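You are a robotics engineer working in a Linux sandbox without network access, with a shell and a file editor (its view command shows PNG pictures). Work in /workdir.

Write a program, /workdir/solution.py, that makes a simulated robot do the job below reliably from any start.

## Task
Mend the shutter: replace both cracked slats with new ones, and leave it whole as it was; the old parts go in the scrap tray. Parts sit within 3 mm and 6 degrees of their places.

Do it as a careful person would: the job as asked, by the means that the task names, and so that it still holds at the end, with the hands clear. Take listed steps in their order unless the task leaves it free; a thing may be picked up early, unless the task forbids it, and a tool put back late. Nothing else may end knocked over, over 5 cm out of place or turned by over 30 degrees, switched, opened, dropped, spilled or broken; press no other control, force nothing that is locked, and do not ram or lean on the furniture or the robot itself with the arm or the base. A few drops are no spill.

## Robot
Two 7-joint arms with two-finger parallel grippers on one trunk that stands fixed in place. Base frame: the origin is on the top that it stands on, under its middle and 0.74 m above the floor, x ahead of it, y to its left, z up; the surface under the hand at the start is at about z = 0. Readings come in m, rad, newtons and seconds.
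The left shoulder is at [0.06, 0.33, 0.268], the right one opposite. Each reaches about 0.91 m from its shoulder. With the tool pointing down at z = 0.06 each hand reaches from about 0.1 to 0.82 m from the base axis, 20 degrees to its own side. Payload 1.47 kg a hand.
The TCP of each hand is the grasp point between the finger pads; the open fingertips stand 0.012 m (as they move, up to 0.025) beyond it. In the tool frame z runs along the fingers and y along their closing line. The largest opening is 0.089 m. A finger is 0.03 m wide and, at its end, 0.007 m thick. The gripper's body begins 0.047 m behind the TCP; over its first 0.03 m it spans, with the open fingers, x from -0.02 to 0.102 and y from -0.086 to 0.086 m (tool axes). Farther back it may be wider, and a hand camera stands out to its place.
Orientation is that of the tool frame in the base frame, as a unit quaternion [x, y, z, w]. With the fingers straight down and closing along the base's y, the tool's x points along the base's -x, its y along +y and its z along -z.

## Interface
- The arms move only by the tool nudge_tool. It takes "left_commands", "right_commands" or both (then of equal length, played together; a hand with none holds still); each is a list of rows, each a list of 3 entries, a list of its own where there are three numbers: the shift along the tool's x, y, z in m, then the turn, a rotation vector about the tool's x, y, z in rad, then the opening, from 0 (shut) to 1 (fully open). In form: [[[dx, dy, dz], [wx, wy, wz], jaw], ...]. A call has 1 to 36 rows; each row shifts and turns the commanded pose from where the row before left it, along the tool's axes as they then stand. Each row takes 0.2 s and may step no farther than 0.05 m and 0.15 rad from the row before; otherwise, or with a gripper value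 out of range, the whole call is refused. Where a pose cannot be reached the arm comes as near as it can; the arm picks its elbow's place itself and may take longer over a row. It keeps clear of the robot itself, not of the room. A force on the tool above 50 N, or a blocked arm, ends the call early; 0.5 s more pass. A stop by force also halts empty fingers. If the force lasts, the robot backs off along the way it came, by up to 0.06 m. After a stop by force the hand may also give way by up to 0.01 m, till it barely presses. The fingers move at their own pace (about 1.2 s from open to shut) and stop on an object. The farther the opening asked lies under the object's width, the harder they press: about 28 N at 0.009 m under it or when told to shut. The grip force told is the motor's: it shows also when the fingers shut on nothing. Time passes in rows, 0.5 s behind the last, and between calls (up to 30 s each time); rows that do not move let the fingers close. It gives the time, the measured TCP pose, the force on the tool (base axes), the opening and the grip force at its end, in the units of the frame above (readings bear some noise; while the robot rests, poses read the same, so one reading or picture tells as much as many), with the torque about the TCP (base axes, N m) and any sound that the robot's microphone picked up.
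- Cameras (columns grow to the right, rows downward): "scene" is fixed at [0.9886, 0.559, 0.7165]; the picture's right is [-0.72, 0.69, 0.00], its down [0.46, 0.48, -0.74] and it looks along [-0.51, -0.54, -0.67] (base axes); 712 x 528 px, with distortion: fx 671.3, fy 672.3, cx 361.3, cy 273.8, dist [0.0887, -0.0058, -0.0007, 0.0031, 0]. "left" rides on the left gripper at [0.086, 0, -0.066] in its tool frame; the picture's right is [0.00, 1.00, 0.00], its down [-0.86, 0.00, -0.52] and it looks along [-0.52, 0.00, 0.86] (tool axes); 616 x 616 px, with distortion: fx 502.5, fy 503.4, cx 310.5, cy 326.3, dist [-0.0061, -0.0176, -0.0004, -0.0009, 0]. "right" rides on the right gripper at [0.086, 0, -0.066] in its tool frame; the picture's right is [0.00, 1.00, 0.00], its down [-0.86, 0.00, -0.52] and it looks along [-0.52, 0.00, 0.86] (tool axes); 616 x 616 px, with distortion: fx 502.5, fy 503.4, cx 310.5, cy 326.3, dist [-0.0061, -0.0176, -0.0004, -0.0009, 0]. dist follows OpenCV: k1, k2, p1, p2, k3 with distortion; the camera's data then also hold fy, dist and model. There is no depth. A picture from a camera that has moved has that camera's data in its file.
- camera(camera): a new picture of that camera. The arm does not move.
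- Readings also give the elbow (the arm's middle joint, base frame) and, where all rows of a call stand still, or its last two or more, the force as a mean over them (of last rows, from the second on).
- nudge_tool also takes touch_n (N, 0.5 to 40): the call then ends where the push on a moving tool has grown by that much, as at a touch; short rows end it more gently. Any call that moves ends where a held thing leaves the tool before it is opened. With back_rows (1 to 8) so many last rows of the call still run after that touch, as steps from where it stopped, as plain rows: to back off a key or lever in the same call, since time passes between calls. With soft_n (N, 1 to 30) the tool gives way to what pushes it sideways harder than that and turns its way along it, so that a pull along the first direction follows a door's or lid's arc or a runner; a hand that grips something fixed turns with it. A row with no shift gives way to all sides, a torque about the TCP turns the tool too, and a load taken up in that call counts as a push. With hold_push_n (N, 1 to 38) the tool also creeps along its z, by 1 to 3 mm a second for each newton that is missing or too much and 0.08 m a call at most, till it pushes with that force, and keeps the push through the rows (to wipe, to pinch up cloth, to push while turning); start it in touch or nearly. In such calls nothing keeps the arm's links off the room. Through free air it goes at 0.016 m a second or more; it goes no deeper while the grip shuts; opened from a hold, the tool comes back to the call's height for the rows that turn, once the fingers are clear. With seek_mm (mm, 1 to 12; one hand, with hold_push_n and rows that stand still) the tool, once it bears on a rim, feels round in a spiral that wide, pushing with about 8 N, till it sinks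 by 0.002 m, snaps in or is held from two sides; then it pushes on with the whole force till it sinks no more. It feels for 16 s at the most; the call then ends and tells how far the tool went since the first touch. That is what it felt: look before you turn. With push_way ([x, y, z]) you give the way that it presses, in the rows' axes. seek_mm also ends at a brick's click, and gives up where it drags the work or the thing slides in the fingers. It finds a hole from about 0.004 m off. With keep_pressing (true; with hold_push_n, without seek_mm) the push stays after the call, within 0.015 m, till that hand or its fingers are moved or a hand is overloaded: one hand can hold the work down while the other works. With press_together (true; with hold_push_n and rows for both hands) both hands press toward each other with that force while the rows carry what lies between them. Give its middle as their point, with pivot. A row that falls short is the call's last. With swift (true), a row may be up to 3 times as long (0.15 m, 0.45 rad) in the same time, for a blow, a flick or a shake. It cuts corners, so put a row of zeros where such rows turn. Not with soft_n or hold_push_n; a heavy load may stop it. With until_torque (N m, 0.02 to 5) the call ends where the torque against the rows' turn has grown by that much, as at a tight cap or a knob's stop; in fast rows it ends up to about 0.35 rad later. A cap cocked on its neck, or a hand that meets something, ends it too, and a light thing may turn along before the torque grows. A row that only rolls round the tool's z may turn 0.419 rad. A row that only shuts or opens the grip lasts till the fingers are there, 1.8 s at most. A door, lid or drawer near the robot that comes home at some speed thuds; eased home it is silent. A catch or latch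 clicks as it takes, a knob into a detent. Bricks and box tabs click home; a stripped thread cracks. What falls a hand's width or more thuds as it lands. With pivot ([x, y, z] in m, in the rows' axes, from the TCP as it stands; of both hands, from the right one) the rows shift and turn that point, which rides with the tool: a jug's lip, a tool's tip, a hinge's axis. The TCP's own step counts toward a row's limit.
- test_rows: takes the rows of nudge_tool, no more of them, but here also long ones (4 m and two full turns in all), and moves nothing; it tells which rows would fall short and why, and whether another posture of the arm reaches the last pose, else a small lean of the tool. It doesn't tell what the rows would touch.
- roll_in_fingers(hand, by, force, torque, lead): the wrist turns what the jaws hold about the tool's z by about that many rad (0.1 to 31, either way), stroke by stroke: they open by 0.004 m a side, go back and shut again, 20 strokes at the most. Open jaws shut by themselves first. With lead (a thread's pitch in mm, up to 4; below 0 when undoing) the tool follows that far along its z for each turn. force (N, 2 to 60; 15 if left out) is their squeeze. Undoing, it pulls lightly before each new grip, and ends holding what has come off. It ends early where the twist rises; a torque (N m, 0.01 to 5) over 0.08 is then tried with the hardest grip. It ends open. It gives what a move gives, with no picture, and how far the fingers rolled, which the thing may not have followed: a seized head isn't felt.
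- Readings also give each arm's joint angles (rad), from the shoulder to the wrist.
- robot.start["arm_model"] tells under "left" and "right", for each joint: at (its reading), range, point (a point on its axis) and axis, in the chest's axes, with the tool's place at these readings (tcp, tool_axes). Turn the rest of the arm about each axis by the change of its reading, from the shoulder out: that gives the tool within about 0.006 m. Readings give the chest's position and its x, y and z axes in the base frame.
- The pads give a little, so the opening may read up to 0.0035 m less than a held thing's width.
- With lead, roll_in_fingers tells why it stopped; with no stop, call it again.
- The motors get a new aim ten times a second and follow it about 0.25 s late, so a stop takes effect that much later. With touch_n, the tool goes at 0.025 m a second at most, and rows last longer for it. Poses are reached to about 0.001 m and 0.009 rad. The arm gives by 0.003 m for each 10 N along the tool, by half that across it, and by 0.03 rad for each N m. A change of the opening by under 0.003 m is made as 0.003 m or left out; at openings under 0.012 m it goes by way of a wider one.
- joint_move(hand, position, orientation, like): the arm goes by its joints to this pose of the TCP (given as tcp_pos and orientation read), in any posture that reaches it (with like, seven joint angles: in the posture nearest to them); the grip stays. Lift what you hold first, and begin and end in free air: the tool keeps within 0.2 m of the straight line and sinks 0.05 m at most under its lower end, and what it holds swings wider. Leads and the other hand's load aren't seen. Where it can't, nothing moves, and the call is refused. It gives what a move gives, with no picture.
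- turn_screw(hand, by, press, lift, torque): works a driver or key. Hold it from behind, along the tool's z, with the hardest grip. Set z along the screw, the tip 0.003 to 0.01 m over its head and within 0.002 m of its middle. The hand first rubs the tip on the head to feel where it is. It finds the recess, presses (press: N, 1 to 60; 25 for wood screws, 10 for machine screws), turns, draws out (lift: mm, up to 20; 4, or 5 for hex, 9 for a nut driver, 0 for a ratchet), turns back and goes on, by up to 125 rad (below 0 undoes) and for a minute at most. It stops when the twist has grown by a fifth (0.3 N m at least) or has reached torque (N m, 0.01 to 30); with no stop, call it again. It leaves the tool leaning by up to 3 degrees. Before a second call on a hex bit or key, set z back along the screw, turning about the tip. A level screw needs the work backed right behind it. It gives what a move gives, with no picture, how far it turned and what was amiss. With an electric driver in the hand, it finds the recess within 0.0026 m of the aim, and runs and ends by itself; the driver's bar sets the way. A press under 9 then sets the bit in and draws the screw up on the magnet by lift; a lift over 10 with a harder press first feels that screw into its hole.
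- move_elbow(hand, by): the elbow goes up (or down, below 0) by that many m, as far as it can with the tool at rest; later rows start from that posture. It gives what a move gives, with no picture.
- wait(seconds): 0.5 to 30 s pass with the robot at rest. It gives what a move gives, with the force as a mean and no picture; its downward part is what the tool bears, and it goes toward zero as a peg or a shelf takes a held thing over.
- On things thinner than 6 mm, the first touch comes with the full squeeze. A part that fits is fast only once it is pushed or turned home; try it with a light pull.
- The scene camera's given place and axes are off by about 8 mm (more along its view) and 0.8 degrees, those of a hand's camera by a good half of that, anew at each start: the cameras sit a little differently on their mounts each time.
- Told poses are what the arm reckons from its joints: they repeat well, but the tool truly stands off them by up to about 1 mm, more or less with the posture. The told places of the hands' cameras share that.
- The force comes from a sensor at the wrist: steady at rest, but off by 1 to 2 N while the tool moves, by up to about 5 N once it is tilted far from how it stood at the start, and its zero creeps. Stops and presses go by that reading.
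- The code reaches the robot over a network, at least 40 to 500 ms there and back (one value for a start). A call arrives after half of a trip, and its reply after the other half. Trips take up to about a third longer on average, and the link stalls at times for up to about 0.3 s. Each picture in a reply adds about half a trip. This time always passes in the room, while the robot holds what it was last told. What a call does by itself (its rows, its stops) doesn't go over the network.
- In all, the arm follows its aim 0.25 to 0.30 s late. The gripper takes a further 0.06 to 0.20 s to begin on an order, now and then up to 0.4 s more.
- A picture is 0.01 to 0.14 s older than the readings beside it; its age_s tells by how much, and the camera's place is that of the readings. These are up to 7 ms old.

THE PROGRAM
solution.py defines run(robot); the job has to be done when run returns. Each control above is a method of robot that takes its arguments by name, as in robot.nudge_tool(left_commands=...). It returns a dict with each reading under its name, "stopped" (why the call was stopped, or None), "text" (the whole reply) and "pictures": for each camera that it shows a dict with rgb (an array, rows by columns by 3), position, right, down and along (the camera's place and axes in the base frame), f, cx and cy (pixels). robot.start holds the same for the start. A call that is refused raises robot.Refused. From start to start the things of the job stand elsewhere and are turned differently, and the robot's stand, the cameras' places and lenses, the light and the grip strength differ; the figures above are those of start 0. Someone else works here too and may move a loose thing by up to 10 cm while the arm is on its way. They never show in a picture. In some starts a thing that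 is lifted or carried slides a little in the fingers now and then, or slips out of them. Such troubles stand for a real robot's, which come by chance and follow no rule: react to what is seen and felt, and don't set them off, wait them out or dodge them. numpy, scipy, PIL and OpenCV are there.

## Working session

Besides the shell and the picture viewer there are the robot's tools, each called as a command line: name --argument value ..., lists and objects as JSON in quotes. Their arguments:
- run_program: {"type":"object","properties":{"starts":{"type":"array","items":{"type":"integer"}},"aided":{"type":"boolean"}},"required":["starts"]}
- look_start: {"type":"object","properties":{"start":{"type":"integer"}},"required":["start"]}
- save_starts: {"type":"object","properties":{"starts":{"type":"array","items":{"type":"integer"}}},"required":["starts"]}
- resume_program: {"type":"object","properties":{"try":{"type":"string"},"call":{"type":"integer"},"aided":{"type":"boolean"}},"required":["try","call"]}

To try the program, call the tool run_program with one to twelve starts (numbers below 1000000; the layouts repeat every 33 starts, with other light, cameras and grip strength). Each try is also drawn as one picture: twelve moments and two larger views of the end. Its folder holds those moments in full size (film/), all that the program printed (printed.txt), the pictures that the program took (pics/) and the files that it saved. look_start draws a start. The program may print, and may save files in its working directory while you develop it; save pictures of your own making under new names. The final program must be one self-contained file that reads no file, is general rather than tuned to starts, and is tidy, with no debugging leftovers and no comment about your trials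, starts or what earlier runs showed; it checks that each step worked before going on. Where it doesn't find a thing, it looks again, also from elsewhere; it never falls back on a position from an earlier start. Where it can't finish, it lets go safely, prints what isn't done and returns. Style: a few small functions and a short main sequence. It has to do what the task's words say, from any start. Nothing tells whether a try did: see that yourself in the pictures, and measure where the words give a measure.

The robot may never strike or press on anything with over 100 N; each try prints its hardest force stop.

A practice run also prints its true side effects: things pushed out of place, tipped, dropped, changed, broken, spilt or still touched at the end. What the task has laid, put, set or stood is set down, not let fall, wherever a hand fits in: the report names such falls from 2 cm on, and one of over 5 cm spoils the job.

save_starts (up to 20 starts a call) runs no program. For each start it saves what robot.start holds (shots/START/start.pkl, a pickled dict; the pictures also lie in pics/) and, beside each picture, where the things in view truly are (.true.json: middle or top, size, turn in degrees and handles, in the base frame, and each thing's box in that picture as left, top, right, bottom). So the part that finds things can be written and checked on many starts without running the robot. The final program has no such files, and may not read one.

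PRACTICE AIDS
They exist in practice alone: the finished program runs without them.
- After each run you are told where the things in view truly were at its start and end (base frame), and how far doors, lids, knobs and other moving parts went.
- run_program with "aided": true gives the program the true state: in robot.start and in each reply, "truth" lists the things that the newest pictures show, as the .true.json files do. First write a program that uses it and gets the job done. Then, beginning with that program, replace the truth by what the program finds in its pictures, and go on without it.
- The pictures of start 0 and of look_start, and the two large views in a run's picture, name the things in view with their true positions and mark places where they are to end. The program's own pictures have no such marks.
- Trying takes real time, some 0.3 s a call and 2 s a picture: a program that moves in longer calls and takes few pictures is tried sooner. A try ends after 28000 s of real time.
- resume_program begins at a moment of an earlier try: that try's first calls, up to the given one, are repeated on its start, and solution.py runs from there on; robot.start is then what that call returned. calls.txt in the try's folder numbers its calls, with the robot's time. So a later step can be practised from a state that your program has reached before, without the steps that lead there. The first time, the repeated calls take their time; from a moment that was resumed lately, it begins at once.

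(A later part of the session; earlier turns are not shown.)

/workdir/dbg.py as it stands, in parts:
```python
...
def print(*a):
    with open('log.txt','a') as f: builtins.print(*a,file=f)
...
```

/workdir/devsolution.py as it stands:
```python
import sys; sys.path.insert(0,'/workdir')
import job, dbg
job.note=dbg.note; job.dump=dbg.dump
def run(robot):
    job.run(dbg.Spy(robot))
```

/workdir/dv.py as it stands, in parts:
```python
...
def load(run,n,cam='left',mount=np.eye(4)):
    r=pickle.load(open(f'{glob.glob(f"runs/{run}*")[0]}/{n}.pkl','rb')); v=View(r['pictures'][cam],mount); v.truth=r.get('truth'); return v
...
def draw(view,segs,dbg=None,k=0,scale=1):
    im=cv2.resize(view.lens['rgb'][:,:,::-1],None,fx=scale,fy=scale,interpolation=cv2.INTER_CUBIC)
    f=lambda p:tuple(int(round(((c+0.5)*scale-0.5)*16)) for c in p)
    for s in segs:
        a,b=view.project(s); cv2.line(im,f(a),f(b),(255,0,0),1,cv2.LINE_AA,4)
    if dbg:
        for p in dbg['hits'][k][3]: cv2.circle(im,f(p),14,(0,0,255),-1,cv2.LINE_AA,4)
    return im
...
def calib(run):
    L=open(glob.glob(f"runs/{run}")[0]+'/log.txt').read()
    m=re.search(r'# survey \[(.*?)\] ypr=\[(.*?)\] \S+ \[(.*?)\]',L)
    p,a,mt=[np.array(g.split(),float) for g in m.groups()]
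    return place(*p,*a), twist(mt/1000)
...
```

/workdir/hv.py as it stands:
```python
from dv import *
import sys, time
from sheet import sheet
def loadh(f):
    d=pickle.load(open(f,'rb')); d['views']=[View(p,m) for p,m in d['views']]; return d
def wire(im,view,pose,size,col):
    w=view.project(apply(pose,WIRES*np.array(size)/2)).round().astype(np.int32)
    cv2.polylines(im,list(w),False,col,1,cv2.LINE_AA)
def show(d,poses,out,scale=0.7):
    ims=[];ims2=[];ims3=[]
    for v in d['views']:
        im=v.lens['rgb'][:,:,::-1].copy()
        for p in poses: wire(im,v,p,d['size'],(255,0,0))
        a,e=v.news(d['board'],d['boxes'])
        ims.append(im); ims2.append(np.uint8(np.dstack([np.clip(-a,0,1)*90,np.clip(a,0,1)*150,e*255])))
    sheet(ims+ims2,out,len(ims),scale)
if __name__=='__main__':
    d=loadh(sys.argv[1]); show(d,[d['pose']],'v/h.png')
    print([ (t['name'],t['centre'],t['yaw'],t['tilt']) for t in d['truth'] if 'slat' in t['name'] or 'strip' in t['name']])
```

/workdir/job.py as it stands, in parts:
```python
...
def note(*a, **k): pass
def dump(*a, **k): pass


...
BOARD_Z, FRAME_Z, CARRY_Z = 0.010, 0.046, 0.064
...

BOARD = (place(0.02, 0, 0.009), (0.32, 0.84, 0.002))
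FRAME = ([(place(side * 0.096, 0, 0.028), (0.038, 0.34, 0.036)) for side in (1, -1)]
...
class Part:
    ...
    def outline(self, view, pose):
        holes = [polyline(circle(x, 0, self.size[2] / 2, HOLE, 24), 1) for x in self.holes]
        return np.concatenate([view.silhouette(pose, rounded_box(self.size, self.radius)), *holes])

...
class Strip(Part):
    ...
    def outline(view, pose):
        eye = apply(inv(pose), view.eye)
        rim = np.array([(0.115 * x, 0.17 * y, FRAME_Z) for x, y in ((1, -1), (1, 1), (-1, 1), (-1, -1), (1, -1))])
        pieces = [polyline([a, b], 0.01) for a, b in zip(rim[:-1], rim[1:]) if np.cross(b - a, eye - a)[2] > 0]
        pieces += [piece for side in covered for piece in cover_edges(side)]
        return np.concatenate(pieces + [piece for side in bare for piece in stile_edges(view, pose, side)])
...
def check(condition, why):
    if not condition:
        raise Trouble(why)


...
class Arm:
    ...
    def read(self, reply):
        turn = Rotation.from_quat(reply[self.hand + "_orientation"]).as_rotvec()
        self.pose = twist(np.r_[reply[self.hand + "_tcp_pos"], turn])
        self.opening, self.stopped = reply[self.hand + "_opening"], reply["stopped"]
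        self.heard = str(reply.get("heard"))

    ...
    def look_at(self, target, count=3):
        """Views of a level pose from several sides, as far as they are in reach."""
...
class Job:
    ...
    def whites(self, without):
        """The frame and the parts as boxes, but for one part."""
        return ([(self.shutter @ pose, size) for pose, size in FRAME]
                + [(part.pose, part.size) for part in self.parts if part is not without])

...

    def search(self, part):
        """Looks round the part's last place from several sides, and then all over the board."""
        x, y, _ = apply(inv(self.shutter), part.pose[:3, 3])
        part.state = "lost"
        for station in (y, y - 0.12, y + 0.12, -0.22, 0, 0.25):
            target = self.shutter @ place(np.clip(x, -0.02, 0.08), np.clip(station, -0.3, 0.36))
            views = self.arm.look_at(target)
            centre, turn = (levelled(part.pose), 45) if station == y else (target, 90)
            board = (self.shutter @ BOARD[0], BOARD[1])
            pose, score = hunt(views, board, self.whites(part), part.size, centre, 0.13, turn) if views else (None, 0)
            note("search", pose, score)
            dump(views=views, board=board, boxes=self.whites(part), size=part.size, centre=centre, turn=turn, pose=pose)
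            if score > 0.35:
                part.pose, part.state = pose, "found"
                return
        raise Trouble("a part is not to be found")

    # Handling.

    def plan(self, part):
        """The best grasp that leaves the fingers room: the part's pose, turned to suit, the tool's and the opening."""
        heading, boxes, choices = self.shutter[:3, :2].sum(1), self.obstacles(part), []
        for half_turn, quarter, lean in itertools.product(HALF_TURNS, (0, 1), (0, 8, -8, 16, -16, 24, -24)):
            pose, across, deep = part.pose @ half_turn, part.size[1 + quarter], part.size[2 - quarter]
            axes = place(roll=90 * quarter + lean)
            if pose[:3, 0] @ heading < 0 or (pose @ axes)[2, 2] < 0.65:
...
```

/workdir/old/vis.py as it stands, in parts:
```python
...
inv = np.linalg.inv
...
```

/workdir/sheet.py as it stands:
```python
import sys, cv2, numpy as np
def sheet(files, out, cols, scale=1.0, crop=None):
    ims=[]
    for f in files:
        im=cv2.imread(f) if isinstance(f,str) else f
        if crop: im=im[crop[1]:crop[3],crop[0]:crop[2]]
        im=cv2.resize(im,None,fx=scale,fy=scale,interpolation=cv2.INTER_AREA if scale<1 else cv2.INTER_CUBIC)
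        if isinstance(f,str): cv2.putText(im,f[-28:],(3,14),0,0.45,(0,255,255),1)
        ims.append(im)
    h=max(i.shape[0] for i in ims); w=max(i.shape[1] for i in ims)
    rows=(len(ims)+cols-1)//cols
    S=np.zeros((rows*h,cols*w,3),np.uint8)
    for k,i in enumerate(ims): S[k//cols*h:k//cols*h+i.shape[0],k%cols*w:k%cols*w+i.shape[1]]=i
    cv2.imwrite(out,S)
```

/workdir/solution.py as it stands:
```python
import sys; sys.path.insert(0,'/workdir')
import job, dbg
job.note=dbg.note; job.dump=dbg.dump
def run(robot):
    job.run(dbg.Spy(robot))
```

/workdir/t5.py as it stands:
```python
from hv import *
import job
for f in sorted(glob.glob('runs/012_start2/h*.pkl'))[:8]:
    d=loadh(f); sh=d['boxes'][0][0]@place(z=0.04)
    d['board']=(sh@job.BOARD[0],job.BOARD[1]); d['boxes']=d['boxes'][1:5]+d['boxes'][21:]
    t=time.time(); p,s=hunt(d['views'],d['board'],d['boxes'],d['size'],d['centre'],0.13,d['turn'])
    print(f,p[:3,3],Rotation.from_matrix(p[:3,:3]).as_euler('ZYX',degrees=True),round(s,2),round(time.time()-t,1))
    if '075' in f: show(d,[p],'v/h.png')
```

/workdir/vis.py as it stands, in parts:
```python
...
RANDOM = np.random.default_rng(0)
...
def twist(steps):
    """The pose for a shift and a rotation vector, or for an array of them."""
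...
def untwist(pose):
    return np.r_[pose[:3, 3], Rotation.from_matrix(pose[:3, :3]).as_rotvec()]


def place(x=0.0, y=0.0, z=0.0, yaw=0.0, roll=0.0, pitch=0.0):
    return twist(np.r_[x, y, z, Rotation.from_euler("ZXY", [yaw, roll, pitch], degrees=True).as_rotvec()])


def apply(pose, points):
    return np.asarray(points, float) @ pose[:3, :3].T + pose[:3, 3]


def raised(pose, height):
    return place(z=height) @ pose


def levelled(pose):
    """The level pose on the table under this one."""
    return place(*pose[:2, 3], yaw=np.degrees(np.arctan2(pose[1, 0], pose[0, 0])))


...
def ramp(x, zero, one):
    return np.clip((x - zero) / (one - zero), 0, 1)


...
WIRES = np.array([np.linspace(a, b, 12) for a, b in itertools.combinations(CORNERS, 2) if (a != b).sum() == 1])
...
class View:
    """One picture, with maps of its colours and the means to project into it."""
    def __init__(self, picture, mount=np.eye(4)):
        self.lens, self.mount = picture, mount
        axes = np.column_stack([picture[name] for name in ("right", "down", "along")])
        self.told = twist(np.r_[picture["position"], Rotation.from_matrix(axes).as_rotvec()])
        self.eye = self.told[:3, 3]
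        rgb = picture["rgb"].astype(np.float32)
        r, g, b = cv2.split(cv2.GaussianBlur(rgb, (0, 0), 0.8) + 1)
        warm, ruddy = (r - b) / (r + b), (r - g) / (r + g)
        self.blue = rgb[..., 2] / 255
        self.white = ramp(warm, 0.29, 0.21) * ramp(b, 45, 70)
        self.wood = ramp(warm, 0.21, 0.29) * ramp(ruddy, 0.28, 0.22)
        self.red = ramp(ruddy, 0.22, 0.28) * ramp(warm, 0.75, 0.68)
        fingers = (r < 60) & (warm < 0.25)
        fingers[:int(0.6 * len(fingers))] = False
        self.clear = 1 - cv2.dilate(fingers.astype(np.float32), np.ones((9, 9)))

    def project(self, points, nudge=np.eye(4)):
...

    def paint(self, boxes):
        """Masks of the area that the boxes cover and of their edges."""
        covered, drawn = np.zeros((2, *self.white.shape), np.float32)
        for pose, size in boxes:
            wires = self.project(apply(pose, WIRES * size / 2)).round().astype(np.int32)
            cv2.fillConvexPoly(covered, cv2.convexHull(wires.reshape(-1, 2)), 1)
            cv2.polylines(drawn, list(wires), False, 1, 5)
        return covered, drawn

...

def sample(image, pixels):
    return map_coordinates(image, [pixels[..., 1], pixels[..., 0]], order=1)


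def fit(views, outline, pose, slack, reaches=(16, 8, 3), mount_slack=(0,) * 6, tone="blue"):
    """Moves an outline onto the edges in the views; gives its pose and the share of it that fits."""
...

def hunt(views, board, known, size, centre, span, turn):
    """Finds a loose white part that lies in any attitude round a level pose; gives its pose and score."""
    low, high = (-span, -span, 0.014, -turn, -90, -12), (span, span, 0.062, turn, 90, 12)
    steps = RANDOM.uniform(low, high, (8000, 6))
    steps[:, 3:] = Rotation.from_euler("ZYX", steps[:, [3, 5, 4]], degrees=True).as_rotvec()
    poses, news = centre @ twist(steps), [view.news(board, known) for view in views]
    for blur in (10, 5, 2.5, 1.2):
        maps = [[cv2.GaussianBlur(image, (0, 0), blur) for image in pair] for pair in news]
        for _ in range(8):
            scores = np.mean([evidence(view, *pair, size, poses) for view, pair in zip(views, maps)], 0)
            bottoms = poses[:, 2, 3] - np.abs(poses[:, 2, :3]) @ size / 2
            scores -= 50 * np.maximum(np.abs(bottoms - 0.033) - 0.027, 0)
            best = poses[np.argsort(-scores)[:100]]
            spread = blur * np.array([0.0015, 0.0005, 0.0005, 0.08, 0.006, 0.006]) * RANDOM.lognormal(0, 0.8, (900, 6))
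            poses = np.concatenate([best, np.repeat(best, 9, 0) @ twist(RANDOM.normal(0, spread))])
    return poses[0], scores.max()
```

View /workdir/v/h.png

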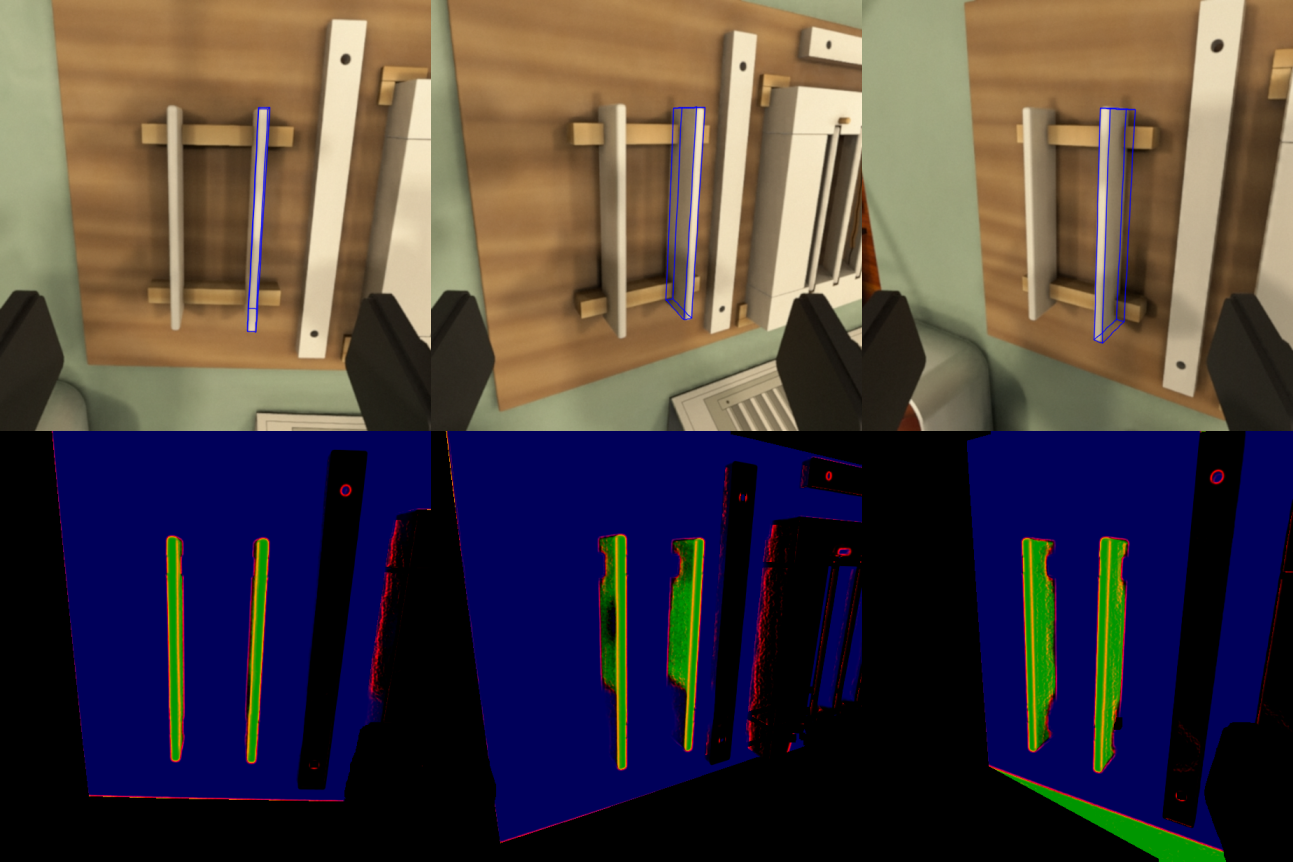

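```bash
cd /workdir && cat > t6.py <<'EOF'
from hv import *
ims=[]
for f in ['runs/012_start2/h075.pkl']+sorted(glob.glob('runs/012_start27/h*.pkl'))[:1]+sorted(glob.glob('runs/012_start5/h*.pkl'))[:1]:
    d=loadh(f)
    for v in d['views'][:3]:
        r,g,b=cv2.split(cv2.GaussianBlur(v.lens['rgb'].astype(np.float32),(0,0),0.8)+1)
        warm=(r-b)/(r+b)
        im=cv2.applyColorMap(np.uint8(np.clip(warm/0.6,0,1)*255),cv2.COLORMAP_TURBO)
        im[:12]=cv2.applyColorMap(np.uint8(np.linspace(0,255,616))[None],cv2.COLORMAP_TURBO)
        for k in range(7): cv2.putText(im,f'{k/10}',(int(k/6*616)-8,28),0,0.6,(255,255,255),2)
        ims.append(im)
sheet(ims,'v/h.png',3,0.6)
EOF
python t6.py
```

```text
(no output)
```

View /workdir/v/h.png

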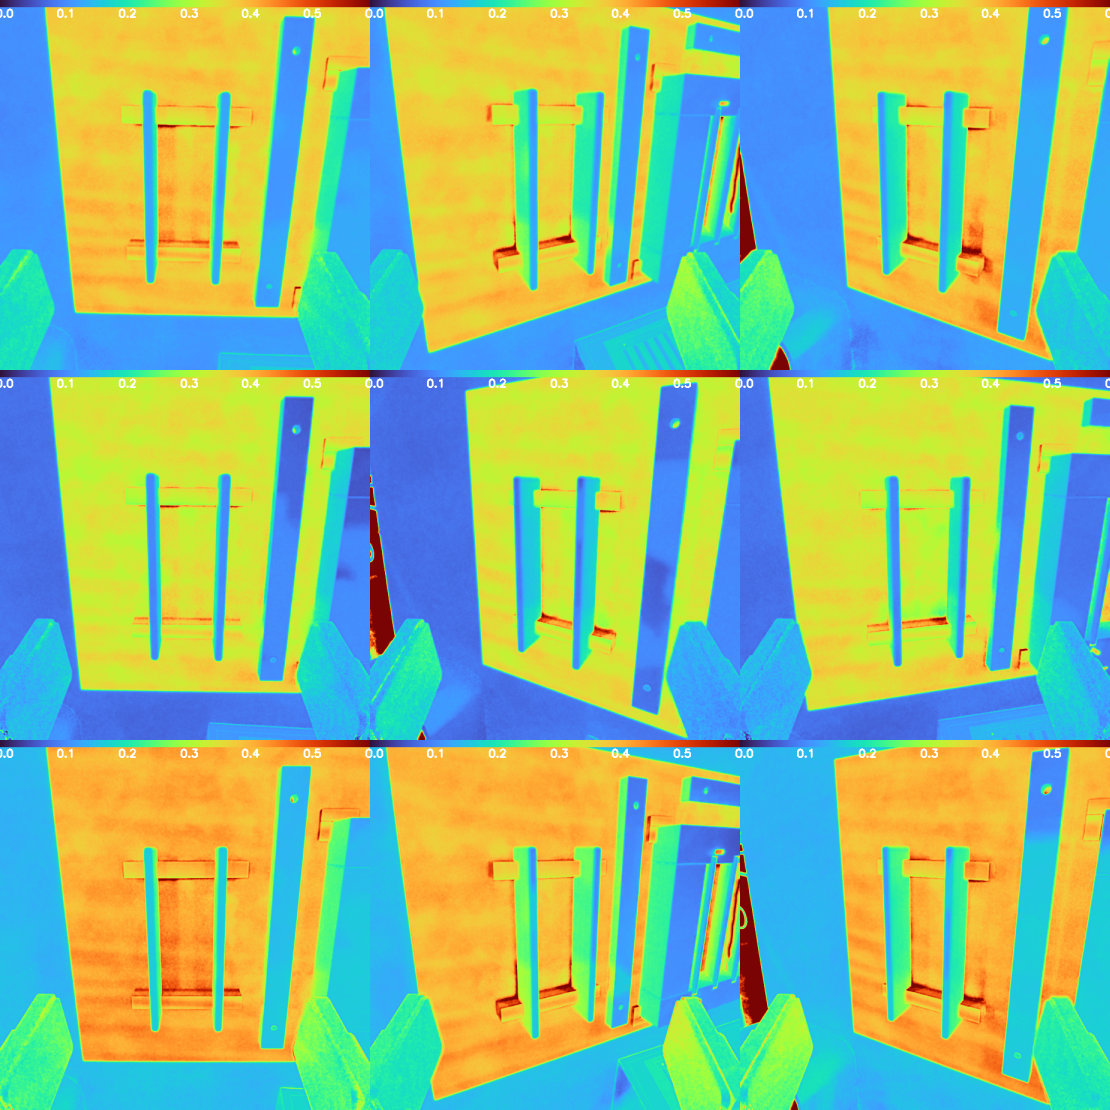

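```bash
cd /workdir && python - <<'EOF'
s=open('vis.py').read()
old=s[s.index('    def paint(self, boxes):'):s.index('def sample(')]
new='''    def covers(self, pose, size):
        """The mask of the pixels that look at a flat rectangle."""
        camera, (rows, columns) = inv(pose) @ self.told @ self.mount, np.indices(self.warm.shape)
        rays = np.dstack([columns - self.lens["cx"], rows - self.lens["cy"], 0 * rows + self.lens["f"]])
        rays = rays @ camera[:3, :3].T
        hits = camera[:2, 3] - rays[..., :2] * camera[2, 3] / np.minimum(rays[..., 2:], -1e-3)
        return np.float32((np.abs(hits) < np.divide(size, 2)).all(-1))

    def news(self, board, known):
        """Maps of the white areas and of the edges on the board that the known white boxes do not explain."""
        covered, drawn = np.zeros((2, *self.warm.shape), np.float32)
        for pose, size in known:
            wires = self.project(apply(pose, WIRES * size / 2)).round().astype(np.int32)
            cv2.fillConvexPoly(covered, cv2.convexHull(wires.reshape(-1, 2)), 1)
            cv2.polylines(drawn, list(wires), False, 1, 5)
        inside = self.clear * cv2.erode(np.maximum(self.covers(*board), covered), np.ones((9, 9)))
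        wood = np.percentile(self.warm[inside * self.wood > 0.9], 40)
        pale = ramp(self.warm, wood - 0.05, wood - 0.11)
        slope = np.hypot(*np.gradient(cv2.GaussianBlur(np.log(self.blue + 0.1), (0, 0), 1)))
        crest = slope / (cv2.dilate(slope, np.ones((5, 5))) + 1e-6)
        edge = ramp(slope, 0.008, 0.03) * crest ** 2 * cv2.dilate(pale, np.ones((5, 5))) * (1 - drawn)
        return inside * (pale * (2 - np.maximum(covered, drawn)) - 1), inside * edge


'''
s=s.replace(old,new)
s=s.replace("self.blue = rgb[..., 2] / 255","self.warm, self.blue = warm, rgb[..., 2] / 255")
s=s.replace("(r < 60) & (warm < 0.25)","(r < 60) & (warm < 0.33)")
s=s.replace("np.percentile(self.warm[inside * self.wood > 0.9], 40)","np.percentile(np.r_[self.warm[inside * self.wood > 0.9], 0.38], 40)")
open('vis.py','w').write(s)
s=open('job.py').read()
s=s.replace("BOARD = (place(0.02, 0, 0.009), (0.32, 0.84, 0.002))","BOARD = (place(0.02, 0, BOARD_Z), (0.32, 0.84))")
open('job.py','w').write(s)
EOF
sed -i "s#sorted(glob.glob('runs/012_start2/h\*.pkl'))\[:8\]#sorted(glob.glob('runs/012_start2/h*.pkl'))[:8]+sorted(glob.glob('runs/012_start5/h*.pkl'))[:3]+sorted(glob.glob('runs/012_start27/h*.pkl'))[:3]#; s#if '075' in f#if 'start5/h07' in f#" t5.py; python t5.py
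```

```text
runs/012_start2/h075.pkl [0.4938 0.2807 0.0329] [ 0.3877 -0.4798  0.3251] 1.08 2.0
runs/012_start2/h089.pkl [0.4903 0.3574 0.0226] [ -3.15    -2.9357 100.1393] 0.7 1.8
runs/012_start2/h100.pkl [0.4923 0.3171 0.0301] [ 18.0579   5.3908 125.1454] 0.49 1.9
runs/012_start2/h114.pkl [0.4952 0.1252 0.0303] [ 0.3385  1.0295 75.797 ] 0.41 2.2
runs/012_start2/h127.pkl [ 0.409  -0.0086  0.034 ] [88.0163 -3.1236 28.599 ] 0.33 2.1
runs/012_start2/h142.pkl [0.406  0.0365 0.0295] [  90.8512   -0.4292 -153.7349] 0.31 2.0
runs/012_start2/h156.pkl [0.405  0.0246 0.0265] [90.502  -1.4563 27.4731] 0.24 1.9
runs/012_start2/h162.pkl [0.4677 0.1202 0.0306] [  0.2956  -0.8753 143.5603] 0.37 2.0
runs/012_start5/h076.pkl [0.4949 0.3304 0.0297] [ -0.5365   0.2108 179.1922] 0.99 1.9
runs/012_start5/h089.pkl [0.4942 0.3303 0.0303] [-0.4381 -0.1816 -0.5691] 1.02 2.0
runs/012_start5/h100.pkl [0.2576 0.5453 0.0787] [ -46.3175  -26.0238 -149.6986] 0.0 1.7
runs/012_start27/h077.pkl [0.6982 0.2793 0.0309] [-45.049   -0.8053   0.3969] 1.06 2.0
runs/012_start27/h087.pkl [0.5919 0.1638 0.0469] [-51.4875   6.2432  46.6717] 0.14 1.9
runs/012_start27/h099.pkl [0.6972 0.2795 0.0312] [-45.1123   0.2229  -0.95  ] 0.97 1.9
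```

View /workdir/v/h.png

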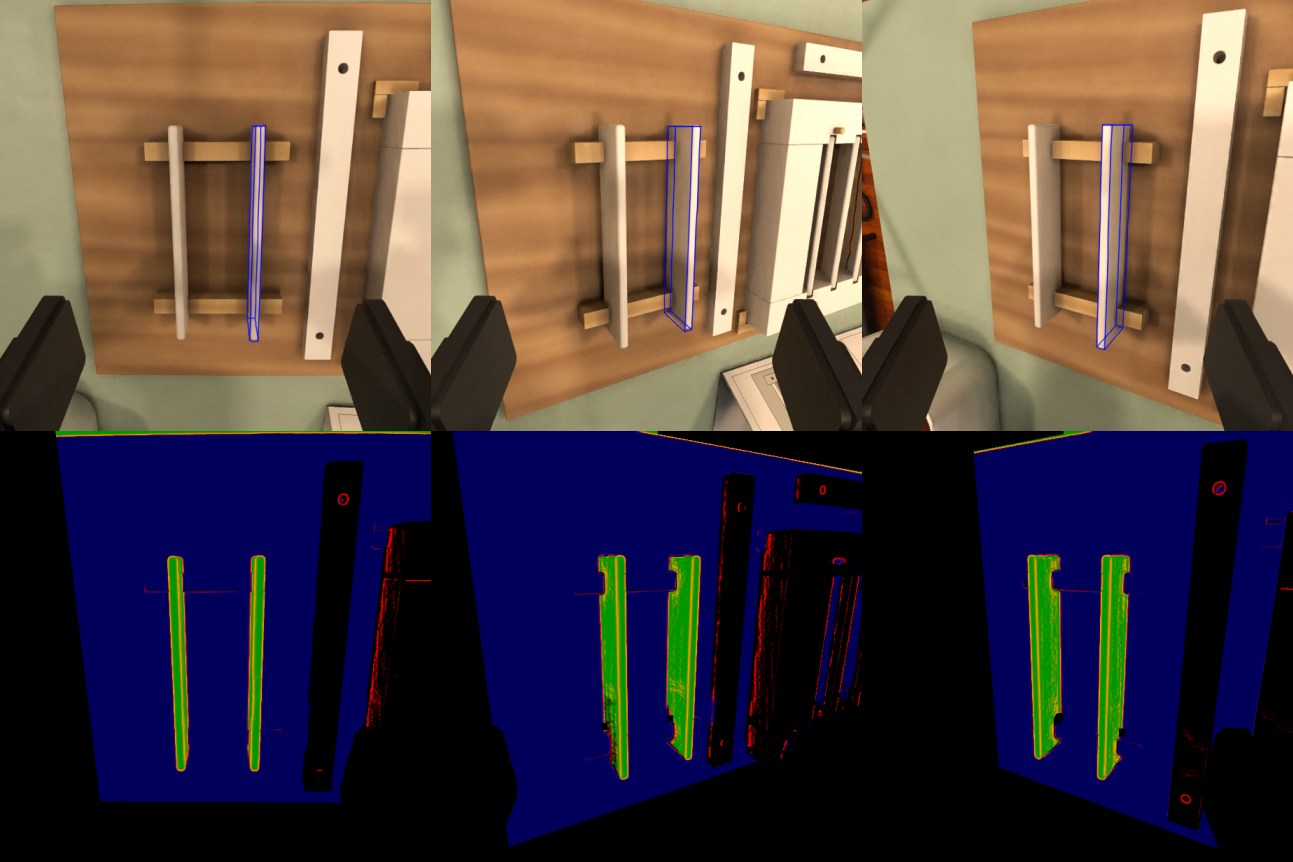

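```bash
cd /workdir && python - <<'EOF'
s=open('job.py').read()
s=s.replace("BOARD = (place(0.02, 0, BOARD_Z), (0.32, 0.84))","BOARD = (place(0.018, 0, BOARD_Z), (0.308, 0.83))")
old=s[s.index('    def search(self, part):'):s.index('    # Handling.')]
new='''    def scan(self, part, guess):
        """Searches round a guessed pose from several sides; gives the best pose and its score."""
        x, y, _ = apply(inv(self.shutter), guess[:3, 3])
        views = self.arm.look_at(self.shutter @ place(np.clip(x, -0.02, 0.08), np.clip(y, -0.3, 0.36)))
        check(views, "the hand's camera cannot get there")
        board = (self.shutter @ BOARD[0], BOARD[1])
        pose, score = hunt(views, board, self.whites(part), part.size, levelled(guess))
        note("scan", pose, score)
        dump(views=views, board=board, boxes=self.whites(part), size=part.size, centre=levelled(guess), pose=pose)
        return pose, score

    def search(self, part):
        """Looks round the part's last place, and then all over the board."""
        nearby = [raised(self.shutter @ place(0, y) @ inv(self.shutter), 0) @ part.pose for y in (0, -0.12, 0.12)]
        part.state, results = "lost", []
        for guess in nearby + [self.shutter @ place(0.02, y) for y in (-0.25, -0.08, 0.1, 0.28)]:
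            pose, score = self.scan(part, guess)
            if score > 0.3 and norm(pose[:2, 3] - guess[:2, 3]) > 0.06:
                pose, score = self.scan(part, pose)
            results.append((pose, score))
            if score > 0.6:
                break
        pose, score = max(results, key=lambda result: result[1])
        check(score > 0.35, "a part is not to be found")
        part.pose, part.state = pose, "found"

'''
s=s.replace(old,new).replace("raised(self.shutter @ place(0, y) @ inv(self.shutter), 0) @ part.pose","self.shutter @ place(0, y) @ inv(self.shutter) @ part.pose")
open('job.py','w').write(s)
s=open('vis.py').read()
s=s.replace("def hunt(views, board, known, size, centre, span, turn):","def hunt(views, board, known, size, centre):")
s=s.replace('''    low, high = (-span, -span, 0.014, -turn, -90, -12), (span, span, 0.062, turn, 90, 12)
    steps = RANDOM.uniform(low, high, (8000, 6))
''','''    steps = RANDOM.uniform((-0.13, -0.13, 0.014, -1, -90, -12), (0.13, 0.13, 0.062, 1, 90, 12), (12000, 6))
    steps[:, 3] *= 90 * np.abs(steps[:, 3])
''')
open('vis.py','w').write(s)
EOF
cp devsolution.py solution.py
```

```text
(no output)
```

run_program --starts '[2,27,5]' --aided true

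```text
start 2: the program ran to its end; ended at 360 s after 245 calls; force stops 0; side effects: none; picture: runs/013_start2/film.png
truly, at the start (base frame, m): shutter slat middle [0.485, -0.09, 0.03], turned 90.0 degrees; shutter slat middle [0.485, -0.05, 0.03], turned 90.0 degrees; shutter slat middle [0.495, 0.28, 0.032], turned -174.0 degrees; shutter slat middle [0.495, 0.34, 0.032], turned -174.0 degrees; shutter slat middle [0.485, 0.07, 0.03], turned 90.0 degrees; shutter slat middle [0.485, 0.11, 0.03], turned 90.0 degrees; cover strip middle [0.574, 0.01, 0.053], turned 90.0 degrees; cover strip middle [0.396, 0.01, 0.053], turned 90.0 degrees; cracked slat middle [0.485, -0.01, 0.03], turned 90.0 degrees; cracked slat middle [0.485, 0.03, 0.03], turned 90.0 degrees; scrap tray top [0.495, -0.3, 0.014], turned 90.0 degrees; shutter frame middle [0.483, 0.01, 0.033], turned 90.0 degrees; scrap tray middle [0.495, -0.3, 0.023], turned 90.0 degrees; shutter work board middle [0.505, 0.01, 0.014], turned 90.0 degrees; shutter leaflet middle [0.188, 0.057, 0.133], turned 89.0 degrees
truly, at the end (base frame, m): shutter slat middle [0.485, -0.09, 0.029], turned 90.0 degrees; shutter slat middle [0.485, -0.05, 0.029], turned 90.0 degrees; shutter slat middle [0.485, 0.03, 0.029], turned 90.0 degrees; shutter slat middle [0.484, -0.01, 0.029], turned 90.0 degrees; shutter slat middle [0.485, 0.07, 0.029], turned 90.0 degrees; shutter slat middle [0.485, 0.11, 0.029], turned 90.0 degrees; cover strip middle [0.641, 0.011, 0.017], turned 90.0 degrees; cover strip middle [0.395, -0.045, 0.059], turned 91.0 degrees; cracked slat middle [0.494, -0.335, 0.018], turned 91.0 degrees; cracked slat middle [0.492, -0.282, 0.018], turned 91.0 degrees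; scrap tray top [0.495, -0.301, 0.014], turned 90.0 degrees; shutter frame middle [0.482, 0.01, 0.033], turned 90.0 degrees; shutter work board middle [0.505, 0.01, 0.014], turned 90.0 degrees; shutter leaflet middle [0.188, 0.057, 0.133], turned 89.0 degrees; scrap tray middle [0.495, -0.301, 0.023], turned 90.0 degrees
NOT DONE: a part is not to be found

start 27: the program ran to its end; ended at 284 s after 199 calls; force stops 0; side effects: none; picture: runs/013_start27/film.png
truly, at the start (base frame, m): shutter slat middle [0.385, -0.018, 0.03], turned 45.0 degrees; shutter slat middle [0.414, 0.011, 0.03], turned 45.0 degrees; shutter slat middle [0.654, 0.237, 0.032], turned 141.0 degrees; shutter slat middle [0.697, 0.279, 0.032], turned 141.0 degrees; shutter slat middle [0.499, 0.096, 0.03], turned 45.0 degrees; shutter slat middle [0.527, 0.124, 0.03], turned 45.0 degrees; cover strip middle [0.519, -0.01, 0.053], turned 45.0 degrees; cover strip middle [0.393, 0.116, 0.053], turned 45.0 degrees; cracked slat middle [0.442, 0.039, 0.03], turned 45.0 degrees; cracked slat middle [0.47, 0.067, 0.03], turned 45.0 degrees; scrap tray top [0.244, -0.173, 0.014], turned 45.0 degrees; shutter leaflet middle [0.292, 0.313, 0.133], turned 41.0 degrees; shutter frame middle [0.454, 0.055, 0.033], turned 45.0 degrees; shutter work board middle [0.47, 0.039, 0.014], turned 45.0 degrees; scrap tray middle [0.244, -0.173, 0.023], turned 45.0 degrees
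truly, at the end (base frame, m): shutter slat middle [0.386, -0.018, 0.029], turned 45.0 degrees; shutter slat middle [0.414, 0.011, 0.029], turned 45.0 degrees; shutter slat middle [0.471, 0.068, 0.029], turned 45.0 degrees; shutter slat middle [0.442, 0.04, 0.029], turned 45.0 degrees; shutter slat middle [0.499, 0.096, 0.029], turned 45.0 degrees; shutter slat middle [0.527, 0.124, 0.029], turned 45.0 degrees; cover strip middle [0.52, -0.009, 0.053], turned 45.0 degrees; cover strip middle [0.394, 0.116, 0.053], turned 45.0 degrees; cracked slat middle [0.22, -0.198, 0.018], turned 46.0 degrees; cracked slat middle [0.258, -0.16, 0.018], turned 46.0 degrees; scrap tray top [0.244, -0.174, 0.014], turned 45.0 degrees; shutter frame middle [0.455, 0.055, 0.033], turned 45.0 degrees; shutter work board middle [0.471, 0.039, 0.014], turned 45.0 degrees; scrap tray middle [0.244, -0.174, 0.023], turned 45.0 degrees; shutter leaflet middle [0.298, 0.308, 0.133], turned 42.0 degrees

start 5: the program ran to its end; ended at 267 s after 183 calls; force stops 1, the hardest at 50 N; side effects: none; picture: runs/013_start5/film.png
truly, at the start (base frame, m): shutter slat middle [0.485, -0.04, 0.03], turned 90.0 degrees; shutter slat middle [0.485, 0.0, 0.03], turned 90.0 degrees; shutter slat middle [0.495, 0.33, 0.032], turned -174.0 degrees; shutter slat middle [0.495, 0.39, 0.032], turned -174.0 degrees; shutter slat middle [0.485, 0.12, 0.03], turned 90.0 degrees; shutter slat middle [0.485, 0.16, 0.03], turned 90.0 degrees; cover strip middle [0.574, 0.06, 0.053], turned 90.0 degrees; cover strip middle [0.396, 0.06, 0.053], turned 90.0 degrees; cracked slat middle [0.485, 0.04, 0.03], turned 90.0 degrees; cracked slat middle [0.485, 0.08, 0.03], turned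 90.0 degrees; scrap tray top [0.495, -0.25, 0.014], turned 90.0 degrees; shutter leaflet middle [0.195, 0.045, 0.133], turned 86.0 degrees; shutter frame middle [0.483, 0.06, 0.033], turned 90.0 degrees; scrap tray middle [0.495, -0.25, 0.023], turned 90.0 degrees; shutter work board middle [0.505, 0.06, 0.014], turned 90.0 degrees
truly, at the end (base frame, m): shutter slat middle [0.486, -0.041, 0.029], turned 90.0 degrees; shutter slat middle [0.486, -0.001, 0.029], turned 90.0 degrees; shutter slat middle [0.486, 0.079, 0.029], turned 90.0 degrees; shutter slat middle [0.486, 0.039, 0.029], turned 90.0 degrees; shutter slat middle [0.486, 0.119, 0.029], turned 90.0 degrees; shutter slat middle [0.486, 0.159, 0.029], turned 90.0 degrees; cover strip middle [0.575, 0.06, 0.053], turned 90.0 degrees; cover strip middle [0.397, 0.06, 0.053], turned 90.0 degrees; cracked slat middle [0.496, -0.282, 0.018], turned 91.0 degrees; cracked slat middle [0.495, -0.233, 0.018], turned 91.0 degrees; scrap tray top [0.496, -0.252, 0.014], turned 90.0 degrees; shutter frame middle [0.483, 0.06, 0.033], turned 90.0 degrees; shutter work board middle [0.505, 0.06, 0.014], turned 90.0 degrees; scrap tray middle [0.496, -0.252, 0.023], turned 90.0 degrees; shutter leaflet middle [0.195, 0.045, 0.133], turned 86.0 degrees
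```

```bash
cd /workdir && ./lg '013_start5' '#|STOP [^T]|press|snap' 170 | tail -62; ./lg '013_start2' . 170 | sed -n '/fit_strip/,$p' | grep -v 'look_at' | head -60
```

```text
 # survey [0.4859 0.0599 -0.0005] ypr=[-0.32 -0.02 -0.02] 0.987 [3.4192 -0.2324 -3.7862 -5.7509 -13.435 -2.8874]
 # marks [0. 0. 0.62 0.62 0.04 0. ]
 # shutter [0.4862 0.0604 -0.0008] ypr=[-0.35 -0.05 0.03] 1.000
 # held [0.16 -0.86 0.2 0.11 -0.16 -0.17] 0.928
 # shutter [0.4863 0.0596 -0.0007] ypr=[-0.16 -0.09 0.01] 0.988
 # held [0.96 0.08 0.94 0.01 0.46 -0.24] 1.000
 # shutter [0.4869 0.0605 -0.0001] ypr=[-0.1 -0.02 -0.28] 1.000
 # held [0.25 -0.18 1.74 -0.05 0.37 -0.32] 0.969
 # tray [0.4963 -0.2534 -0.0018] ypr=[-0.26 0.08 0.02] 0.892
 # lying [0.4963 -0.2827 0.0167] ypr=[0.46 -87.05 -0.02] 0.958
 # lying [0.4914 0.3902 0.0305] ypr=[-0.3 -0.25 -0.07] 0.917
 # plan -1.600 [0. -0. 0. -0. 0. 0.] 0.023
 # shutter [0.4864 0.0602 0.0002] ypr=[-0.13 -0.01 -0.32] 0.993
 # held [4.64 -0.3 3.46 -0.06 -0.34 -0.36] 1.000
 # in [0.6712 -0.9154 1.0103 2.619 -0.1698 -2.617 ]
 89 l t=137 fit_slat>press>back p=[0.5019,0.0715,0.0742] f=[0.0,-0.2,-0.8] o=0.0198 
 90 l t=138 fit_slat>press>jaws p=[0.5021,0.0713,0.0743] f=[0.2,-0.3,-0.8] o=0.0 
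 91 l t=139 fit_slat>press>go p=[0.4866,0.0726,0.0766] f=[0.1,-0.2,0.0] o=0.0 
 92 l t=142 fit_slat>press p=[0.4854,0.0637,0.0646] f=[-0.7,0.2,0.0] o=0.0 STOP TOUCH
 # pressed -0.853 False
 93 l t=143 fit_slat>press>back p=[0.4855,0.0987,0.1133] f=[-0.3,-0.2,-0.1] o=0.0 
 # shutter [0.4871 0.0598 -0.0001] ypr=[-0.14 -0.02 -0.3 ] 0.988
 # held [0.79 0.15 2.64 -0.13 0.51 -0.29] 0.969
 # tray [0.4967 -0.2531 -0.001 ] ypr=[-0.33 0.07 0. ] 0.807
 # lying [0.4954 -0.234 0.0167] ypr=[0.44 -86.71 -0.02] 0.986
 # lying [0.4909 0.3305 0.031 ] ypr=[-0.3 0.36 -0.05] 0.886
 # plan -1.600 [0. -0. 0. -0. -0. 0.] 0.023
 # shutter [0.487 0.0597 -0.0002] ypr=[-0.15 -0.02 -0.29] 0.993
 # held [5.82 -0.44 2.86 0.12 -0.34 -0.27] 1.000
 # in [-0.1365 -0.2594 2.0773 -4.3473 -2.0627 2.9372]
128 l t=191 fit_slat>press>back p=[0.5006,0.1132,0.076] f=[0.0,0.1,-0.3] o=0.0198 
129 l t=192 fit_slat>press>jaws p=[0.5008,0.1132,0.076] f=[0.1,0.1,-0.4] o=0.0 
130 l t=193 fit_slat>press>go p=[0.4867,0.1119,0.0763] f=[0.1,-0.2,-0.3] o=0.0 
131 l t=196 fit_slat>press p=[0.4864,0.1038,0.0645] f=[-0.4,0.6,0.1] o=0.0 STOP TOUCH
 # pressed -0.224 False
132 l t=197 fit_slat>press>back p=[0.4865,0.1384,0.1137] f=[-0.2,0.1,-0.1] o=0.0 
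 # lying [0.5073 0.2701 0.0159] ypr=[-0.27 -0.02 0.09] 1.000
 # plan -1.150 [0. 0. -0.7 -0. -0. 0. ] 0.040
 # shutter [0.4875 0.0595 0.0002] ypr=[-0.21 -0.02 -0.33] 1.000
 # held [-0.31 -1.11 -0.55 0.1 -0.57 -0.16] 0.970
 # in [-0.4333 -0.223 1.4361 -5.2431 2.3925 -1.9514]
152 l t=223 fit_strip>press>back p=[0.3961,0.0967,0.1094] f=[0.4,0.0,-0.8] o=0.0368 
153 l t=224 fit_strip>press>jaws p=[0.3963,0.0964,0.1097] f=[0.0,0.1,-0.7] o=0.0 
154 l t=225 fit_strip>press>go p=[0.3985,0.0594,0.0972] f=[0.3,-0.3,0.0] o=0.0 
155 l t=228 fit_strip>press p=[0.3974,0.0599,0.0852] f=[-0.3,0.2,0.3] o=0.0 STOP TOUCH
156 l t=230 fit_strip>press p=[0.398,0.0595,0.0839] f=[-11.4,9.3,27.1] o=0.0 snap 
 # pressed 0.759 True
157 l t=232 fit_strip>press>back p=[0.3969,0.06,0.1311] f=[0.0,0.0,-0.4] o=0.0 
 # lying [0.6416 0.0596 0.0155] ypr=[89.72 -0.02 0.12] 1.000
 # plan -0.976 [-0. -0. -0.7 -0. -0. -0. ] 0.040
 # shutter [0.4875 0.0603 -0.0007] ypr=[-0.39 -0.03 -0.24] 0.987
 # held [0.08 -1.08 0.38 0.02 -0.64 -0.29] 1.000
 # in [-0.3436 -0.4503 0.9351 3.1488 -1.7993 -1.0042]
175 l t=256 fit_strip>press>back p=[0.5746,0.0953,0.1092] f=[-0.2,0.3,-0.4] o=0.0368 
176 l t=257 fit_strip>press>jaws p=[0.5748,0.0952,0.1097] f=[-0.2,0.3,-0.1] o=0.0 
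177 l t=258 fit_strip>press>go p=[0.5761,0.0593,0.0964] f=[0.1,0.3,-0.3] o=0.0 
178 l t=259 fit_strip>press>go p=[0.5759,0.0594,0.098] f=[-0.3,0.5,-0.9] o=0.0 
179 l t=260 fit_strip>press>go p=[0.5761,0.0598,0.0967] f=[0.2,-0.1,-0.7] o=0.0 
180 l t=262 fit_strip>press p=[0.5767,0.0598,0.0851] f=[0.1,-0.1,0.5] o=0.0 STOP TOUCH
181 l t=264 fit_strip>press p=[0.5771,0.0598,0.0842] f=[0.3,0.1,-0.6] o=0.0 snap STOP stopped in row 5 (left hand): the force on the tool passed its limit at 50 N (the re
 # pressed 1.000 True
182 l t=265 fit_strip>press>back p=[0.5767,0.0596,0.1441] f=[0.2,0.0,-0.8] o=0.0 
131 l t=205 fit_strip>fetch>go p=[0.537,0.222,0.1508] f=[-0.3,0.0,0.0] o=0.0399 
132 PIC left fit_strip>fetch>sight_lying>look
 # lying [0.503 0.2221 0.0188] ypr=[0.35 0.13 0.05] 0.944
 # plan -1.600 [-0. -0. 1.3 0. 0. 0. ] 0.040
133 l t=206 fit_strip>fetch>go p=[0.5385,0.222,0.1184] f=[0.1,0.0,0.3] o=0.0399 
134 l t=207 fit_strip>fetch>go p=[0.5375,0.2219,0.0621] f=[-0.1,0.0,0.3] o=0.0399 
135 l t=208 fit_strip>fetch>go p=[0.5384,0.2223,0.0636] f=[-0.2,-0.2,0.2] o=0.0399 
136 l t=209 fit_strip>fetch>go p=[0.5379,0.2217,0.0627] f=[-0.1,0.0,0.2] o=0.0399 
137 l t=211 fit_strip>fetch p=[0.5375,0.2231,0.0383] f=[-0.1,-0.1,0.2] o=0.0399 
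138 l t=213 fit_strip>fetch>close_on>grip>jaws p=[0.5375,0.223,0.0385] f=[-0.2,-0.2,0.6] o=0.024 
139 l t=216 fit_strip>fetch>lift>back p=[0.5382,0.2227,0.0903] f=[-0.2,0.0,-0.5] o=0.024 
 TRUE cover strip [0.504,0.222,0.068] yaw 1.0 tilt 0 [0.062,0.075]
140 l t=219 fit_strip>insert>go p=[0.434,0.046,0.0946] f=[-0.3,0.1,-0.2] o=0.024 
 TRUE cover strip [0.435,0.011,0.073] yaw 90.0 tilt 1 [0.066,0.081]
141 PIC left fit_strip>insert>look
 # shutter [0.4838 0.0122 0.0017] ypr=[0.61 -0.06 0.18] 0.943
 # held [15.93 0.67 -0.35 -0.02 -0.68 0.36] 0.895
142 l t=221 fit_strip>insert>go p=[0.395,0.0303,0.0937] f=[-0.2,0.0,-0.3] o=0.024 
 TRUE cover strip [0.396,-0.005,0.072] yaw 91.0 tilt 1 [0.065,0.08]
143 l t=222 fit_strip>insert>go p=[0.3957,0.0299,0.0876] f=[-0.2,0.0,0.0] o=0.024 
 TRUE cover strip [0.397,-0.005,0.066] yaw 91.0 tilt 1 [0.058,0.075]
144 l t=224 fit_strip>insert p=[0.3966,0.0297,0.0832] f=[-0.8,0.2,1.2] o=0.024 STOP TOUCH
 TRUE cover strip [0.398,-0.006,0.062] yaw 91.0 tilt 0 [0.055,0.068]
 # in [-0.2428 -1.0341 8.6768 -3.3967 -4.3993 1.263 ]
145 l t=225 fit_strip>insert>go p=[0.3954,0.0305,0.0942] f=[-0.3,0.1,-0.5] o=0.024 
146 l t=226 fit_strip>insert>go p=[0.4357,0.0302,0.0944] f=[-0.1,-0.1,-0.3] o=0.024 
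 TRUE cover strip [0.436,-0.005,0.073] yaw 90.0 tilt 1 [0.065,0.081]
147 PIC left fit_strip>insert>look
 # shutter [0.4835 0.0116 0.0014] ypr=[0.54 -0.06 0.15] 0.933
 # held [8. 0. -0.17 -0. -0.56 0.04] 0.921
148 l t=228 fit_strip>insert>go p=[0.3951,0.0219,0.0936] f=[-0.6,-0.2,-0.4] o=0.024 
 TRUE cover strip [0.396,-0.014,0.072] yaw 90.0 tilt 1 [0.064,0.08]
149 l t=229 fit_strip>insert>go p=[0.3954,0.0214,0.0876] f=[-0.3,-0.1,-0.3] o=0.024 
 TRUE cover strip [0.396,-0.014,0.066] yaw 90.0 tilt 1 [0.058,0.074]
150 l t=230 fit_strip>insert>go p=[0.3954,0.0215,0.0876] f=[-0.3,-0.1,-0.4] o=0.024 
151 l t=230 fit_strip>insert>go p=[0.3955,0.0215,0.0874] f=[-0.3,0.0,-0.3] o=0.024 
152 l t=231 fit_strip>insert>go p=[0.3957,0.0218,0.0864] f=[-0.2,0.0,-0.2] o=0.024 
153 l t=233 fit_strip>insert p=[0.3958,0.022,0.0832] f=[-0.4,-0.1,1.2] o=0.024 STOP TOUCH
 TRUE cover strip [0.397,-0.014,0.062] yaw 90.0 tilt 0 [0.055,0.069]
 # in [0.3625 -0.2494 9.0002 2.829 -5.8262 -5.4212]
154 l t=234 fit_strip>insert>go p=[0.3954,0.0224,0.0938] f=[-0.5,0.0,-0.2] o=0.024 
155 l t=235 fit_strip>insert>go p=[0.4354,0.0225,0.0936] f=[-0.7,0.0,-0.4] o=0.024 
 TRUE cover strip [0.436,-0.013,0.073] yaw 91.0 tilt 1 [0.065,0.08]
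156 PIC left fit_strip>insert>look
 # shutter [0.4835 0.0121 0.0015] ypr=[0.53 -0.07 0.11] 1.000
 # held [7.99 0.01 0.6 0. -0.28 0.1 ] 0.950
157 l t=237 fit_strip>insert>go p=[0.3946,0.0149,0.0948] f=[-0.4,-0.1,-0.2] o=0.024 
 TRUE cover strip [0.395,-0.021,0.074] yaw 90.0 tilt 1 [0.066,0.081]
158 l t=238 fit_strip>insert>go p=[0.3963,0.0153,0.0861] f=[-0.2,-0.1,-0.2] o=0.024 
 TRUE cover strip [0.397,-0.02,0.065] yaw 90.0 tilt 1 [0.057,0.073]
159 l t=239 fit_strip>insert>go p=[0.3953,0.0145,0.0863] f=[-0.3,0.0,-0.2] o=0.024 
160 l t=240 fit_strip>insert>go p=[0.3953,0.0149,0.0871] f=[-0.3,-0.2,-0.2] o=0.024 
161 l t=241 fit_strip>insert>go p=[0.3948,0.0157,0.0868] f=[-0.3,-0.2,-0.2] o=0.024 
162 l t=244 fit_strip>insert p=[0.3956,0.0147,0.0784] f=[-0.1,-0.2,1.3] o=0.024 STOP TOUCH
 TRUE cover strip [0.396,-0.021,0.058] yaw 90.0 tilt 2 [0.046,0.071]
 # in [-0.6745 -0.2788 4.8176 -4.8515 14.6795 -3.448 ]
163 l t=245 fit_strip>insert>go p=[0.3952,0.0161,0.0938] f=[-0.2,0.1,-0.2] o=0.024 
164 l t=246 fit_strip>insert>go p=[0.4352,0.0147,0.093] f=[-0.3,-0.1,-0.3] o=0.024 
 TRUE cover strip [0.436,-0.021,0.072] yaw 90.0 tilt 1 [0.063,0.082]
165 PIC left fit_strip>insert>look
```

```bash
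cd /workdir && cat > t7.py <<'EOF'
from dv import *
import job, sys
from sheet import sheet
run='013_start2'
sh,mount=calib(run)
ims=[]
for n in ('p141','p147'):
    r=pickle.load(open(f'runs/{run}/{n}.pkl','rb')); v=View(r['pictures']['left'],mount); L=r['last']
    tool=twist(np.r_[L['left_tcp_pos'],Rotation.from_quat(L['left_orientation']).as_rotvec()])
    part=job.Strip()
    for x in (0,0.008,-0.008,0.016,-0.016):
        g=tool@inv(part.grasp)@place(x)
        p,q=fit([v],part.outline,g,(0.004,0.001,0.004,0.01,0.06,0.01),(24,12,6,3))
        print(n,x,untwist(part.grasp@inv(tool)@p)*1000,q)
        if x==0: ims.append(draw(v,apply(p,part.outline(v,p))))
    ims.append(v.lens['rgb'][:,:,::-1])
sheet(ims[:2],'v/h.png',2,1.0)
EOF
python t7.py
```

```text
p141 0 [ 1.1597  0.5702  0.1774  0.0691 -9.5227  6.2737] 0.7619047619047619
p141 0.008 [  7.8226   0.5916   0.0782  -0.285  -12.4228   6.5571] 0.6851851851851852
p141 -0.008 [ -8.0516   0.4878  -0.1182  -0.2438 -12.341    6.5613] 0.5384615384615384
p141 0.016 [ 15.931    0.6158   0.1533  -0.2966 -13.6714   6.8935] 0.9459459459459459
p141 -0.016 [-16.0402   0.4095  -0.6334  -0.2383 -16.634    6.7455] 0.5645161290322581
p147 0 [  1.0535   0.5445  -0.4307   0.0961 -20.8407   6.8536] 0.8253968253968254
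p147 0.008 [  7.9377   0.5856  -0.2392  -0.3227 -22.109    7.0222] 0.6862745098039216
p147 -0.008 [ -8.0424   0.4757  -0.5773  -0.2843 -21.8553   7.0221] 0.5555555555555556
p147 0.016 [ 15.9267   0.6447   0.0446  -0.3358 -21.9333   6.788 ] 0.9230769230769231
p147 -0.016 [-16.0375   0.4365  -0.5882  -0.2611 -20.9798   6.7196] 0.5555555555555556
```

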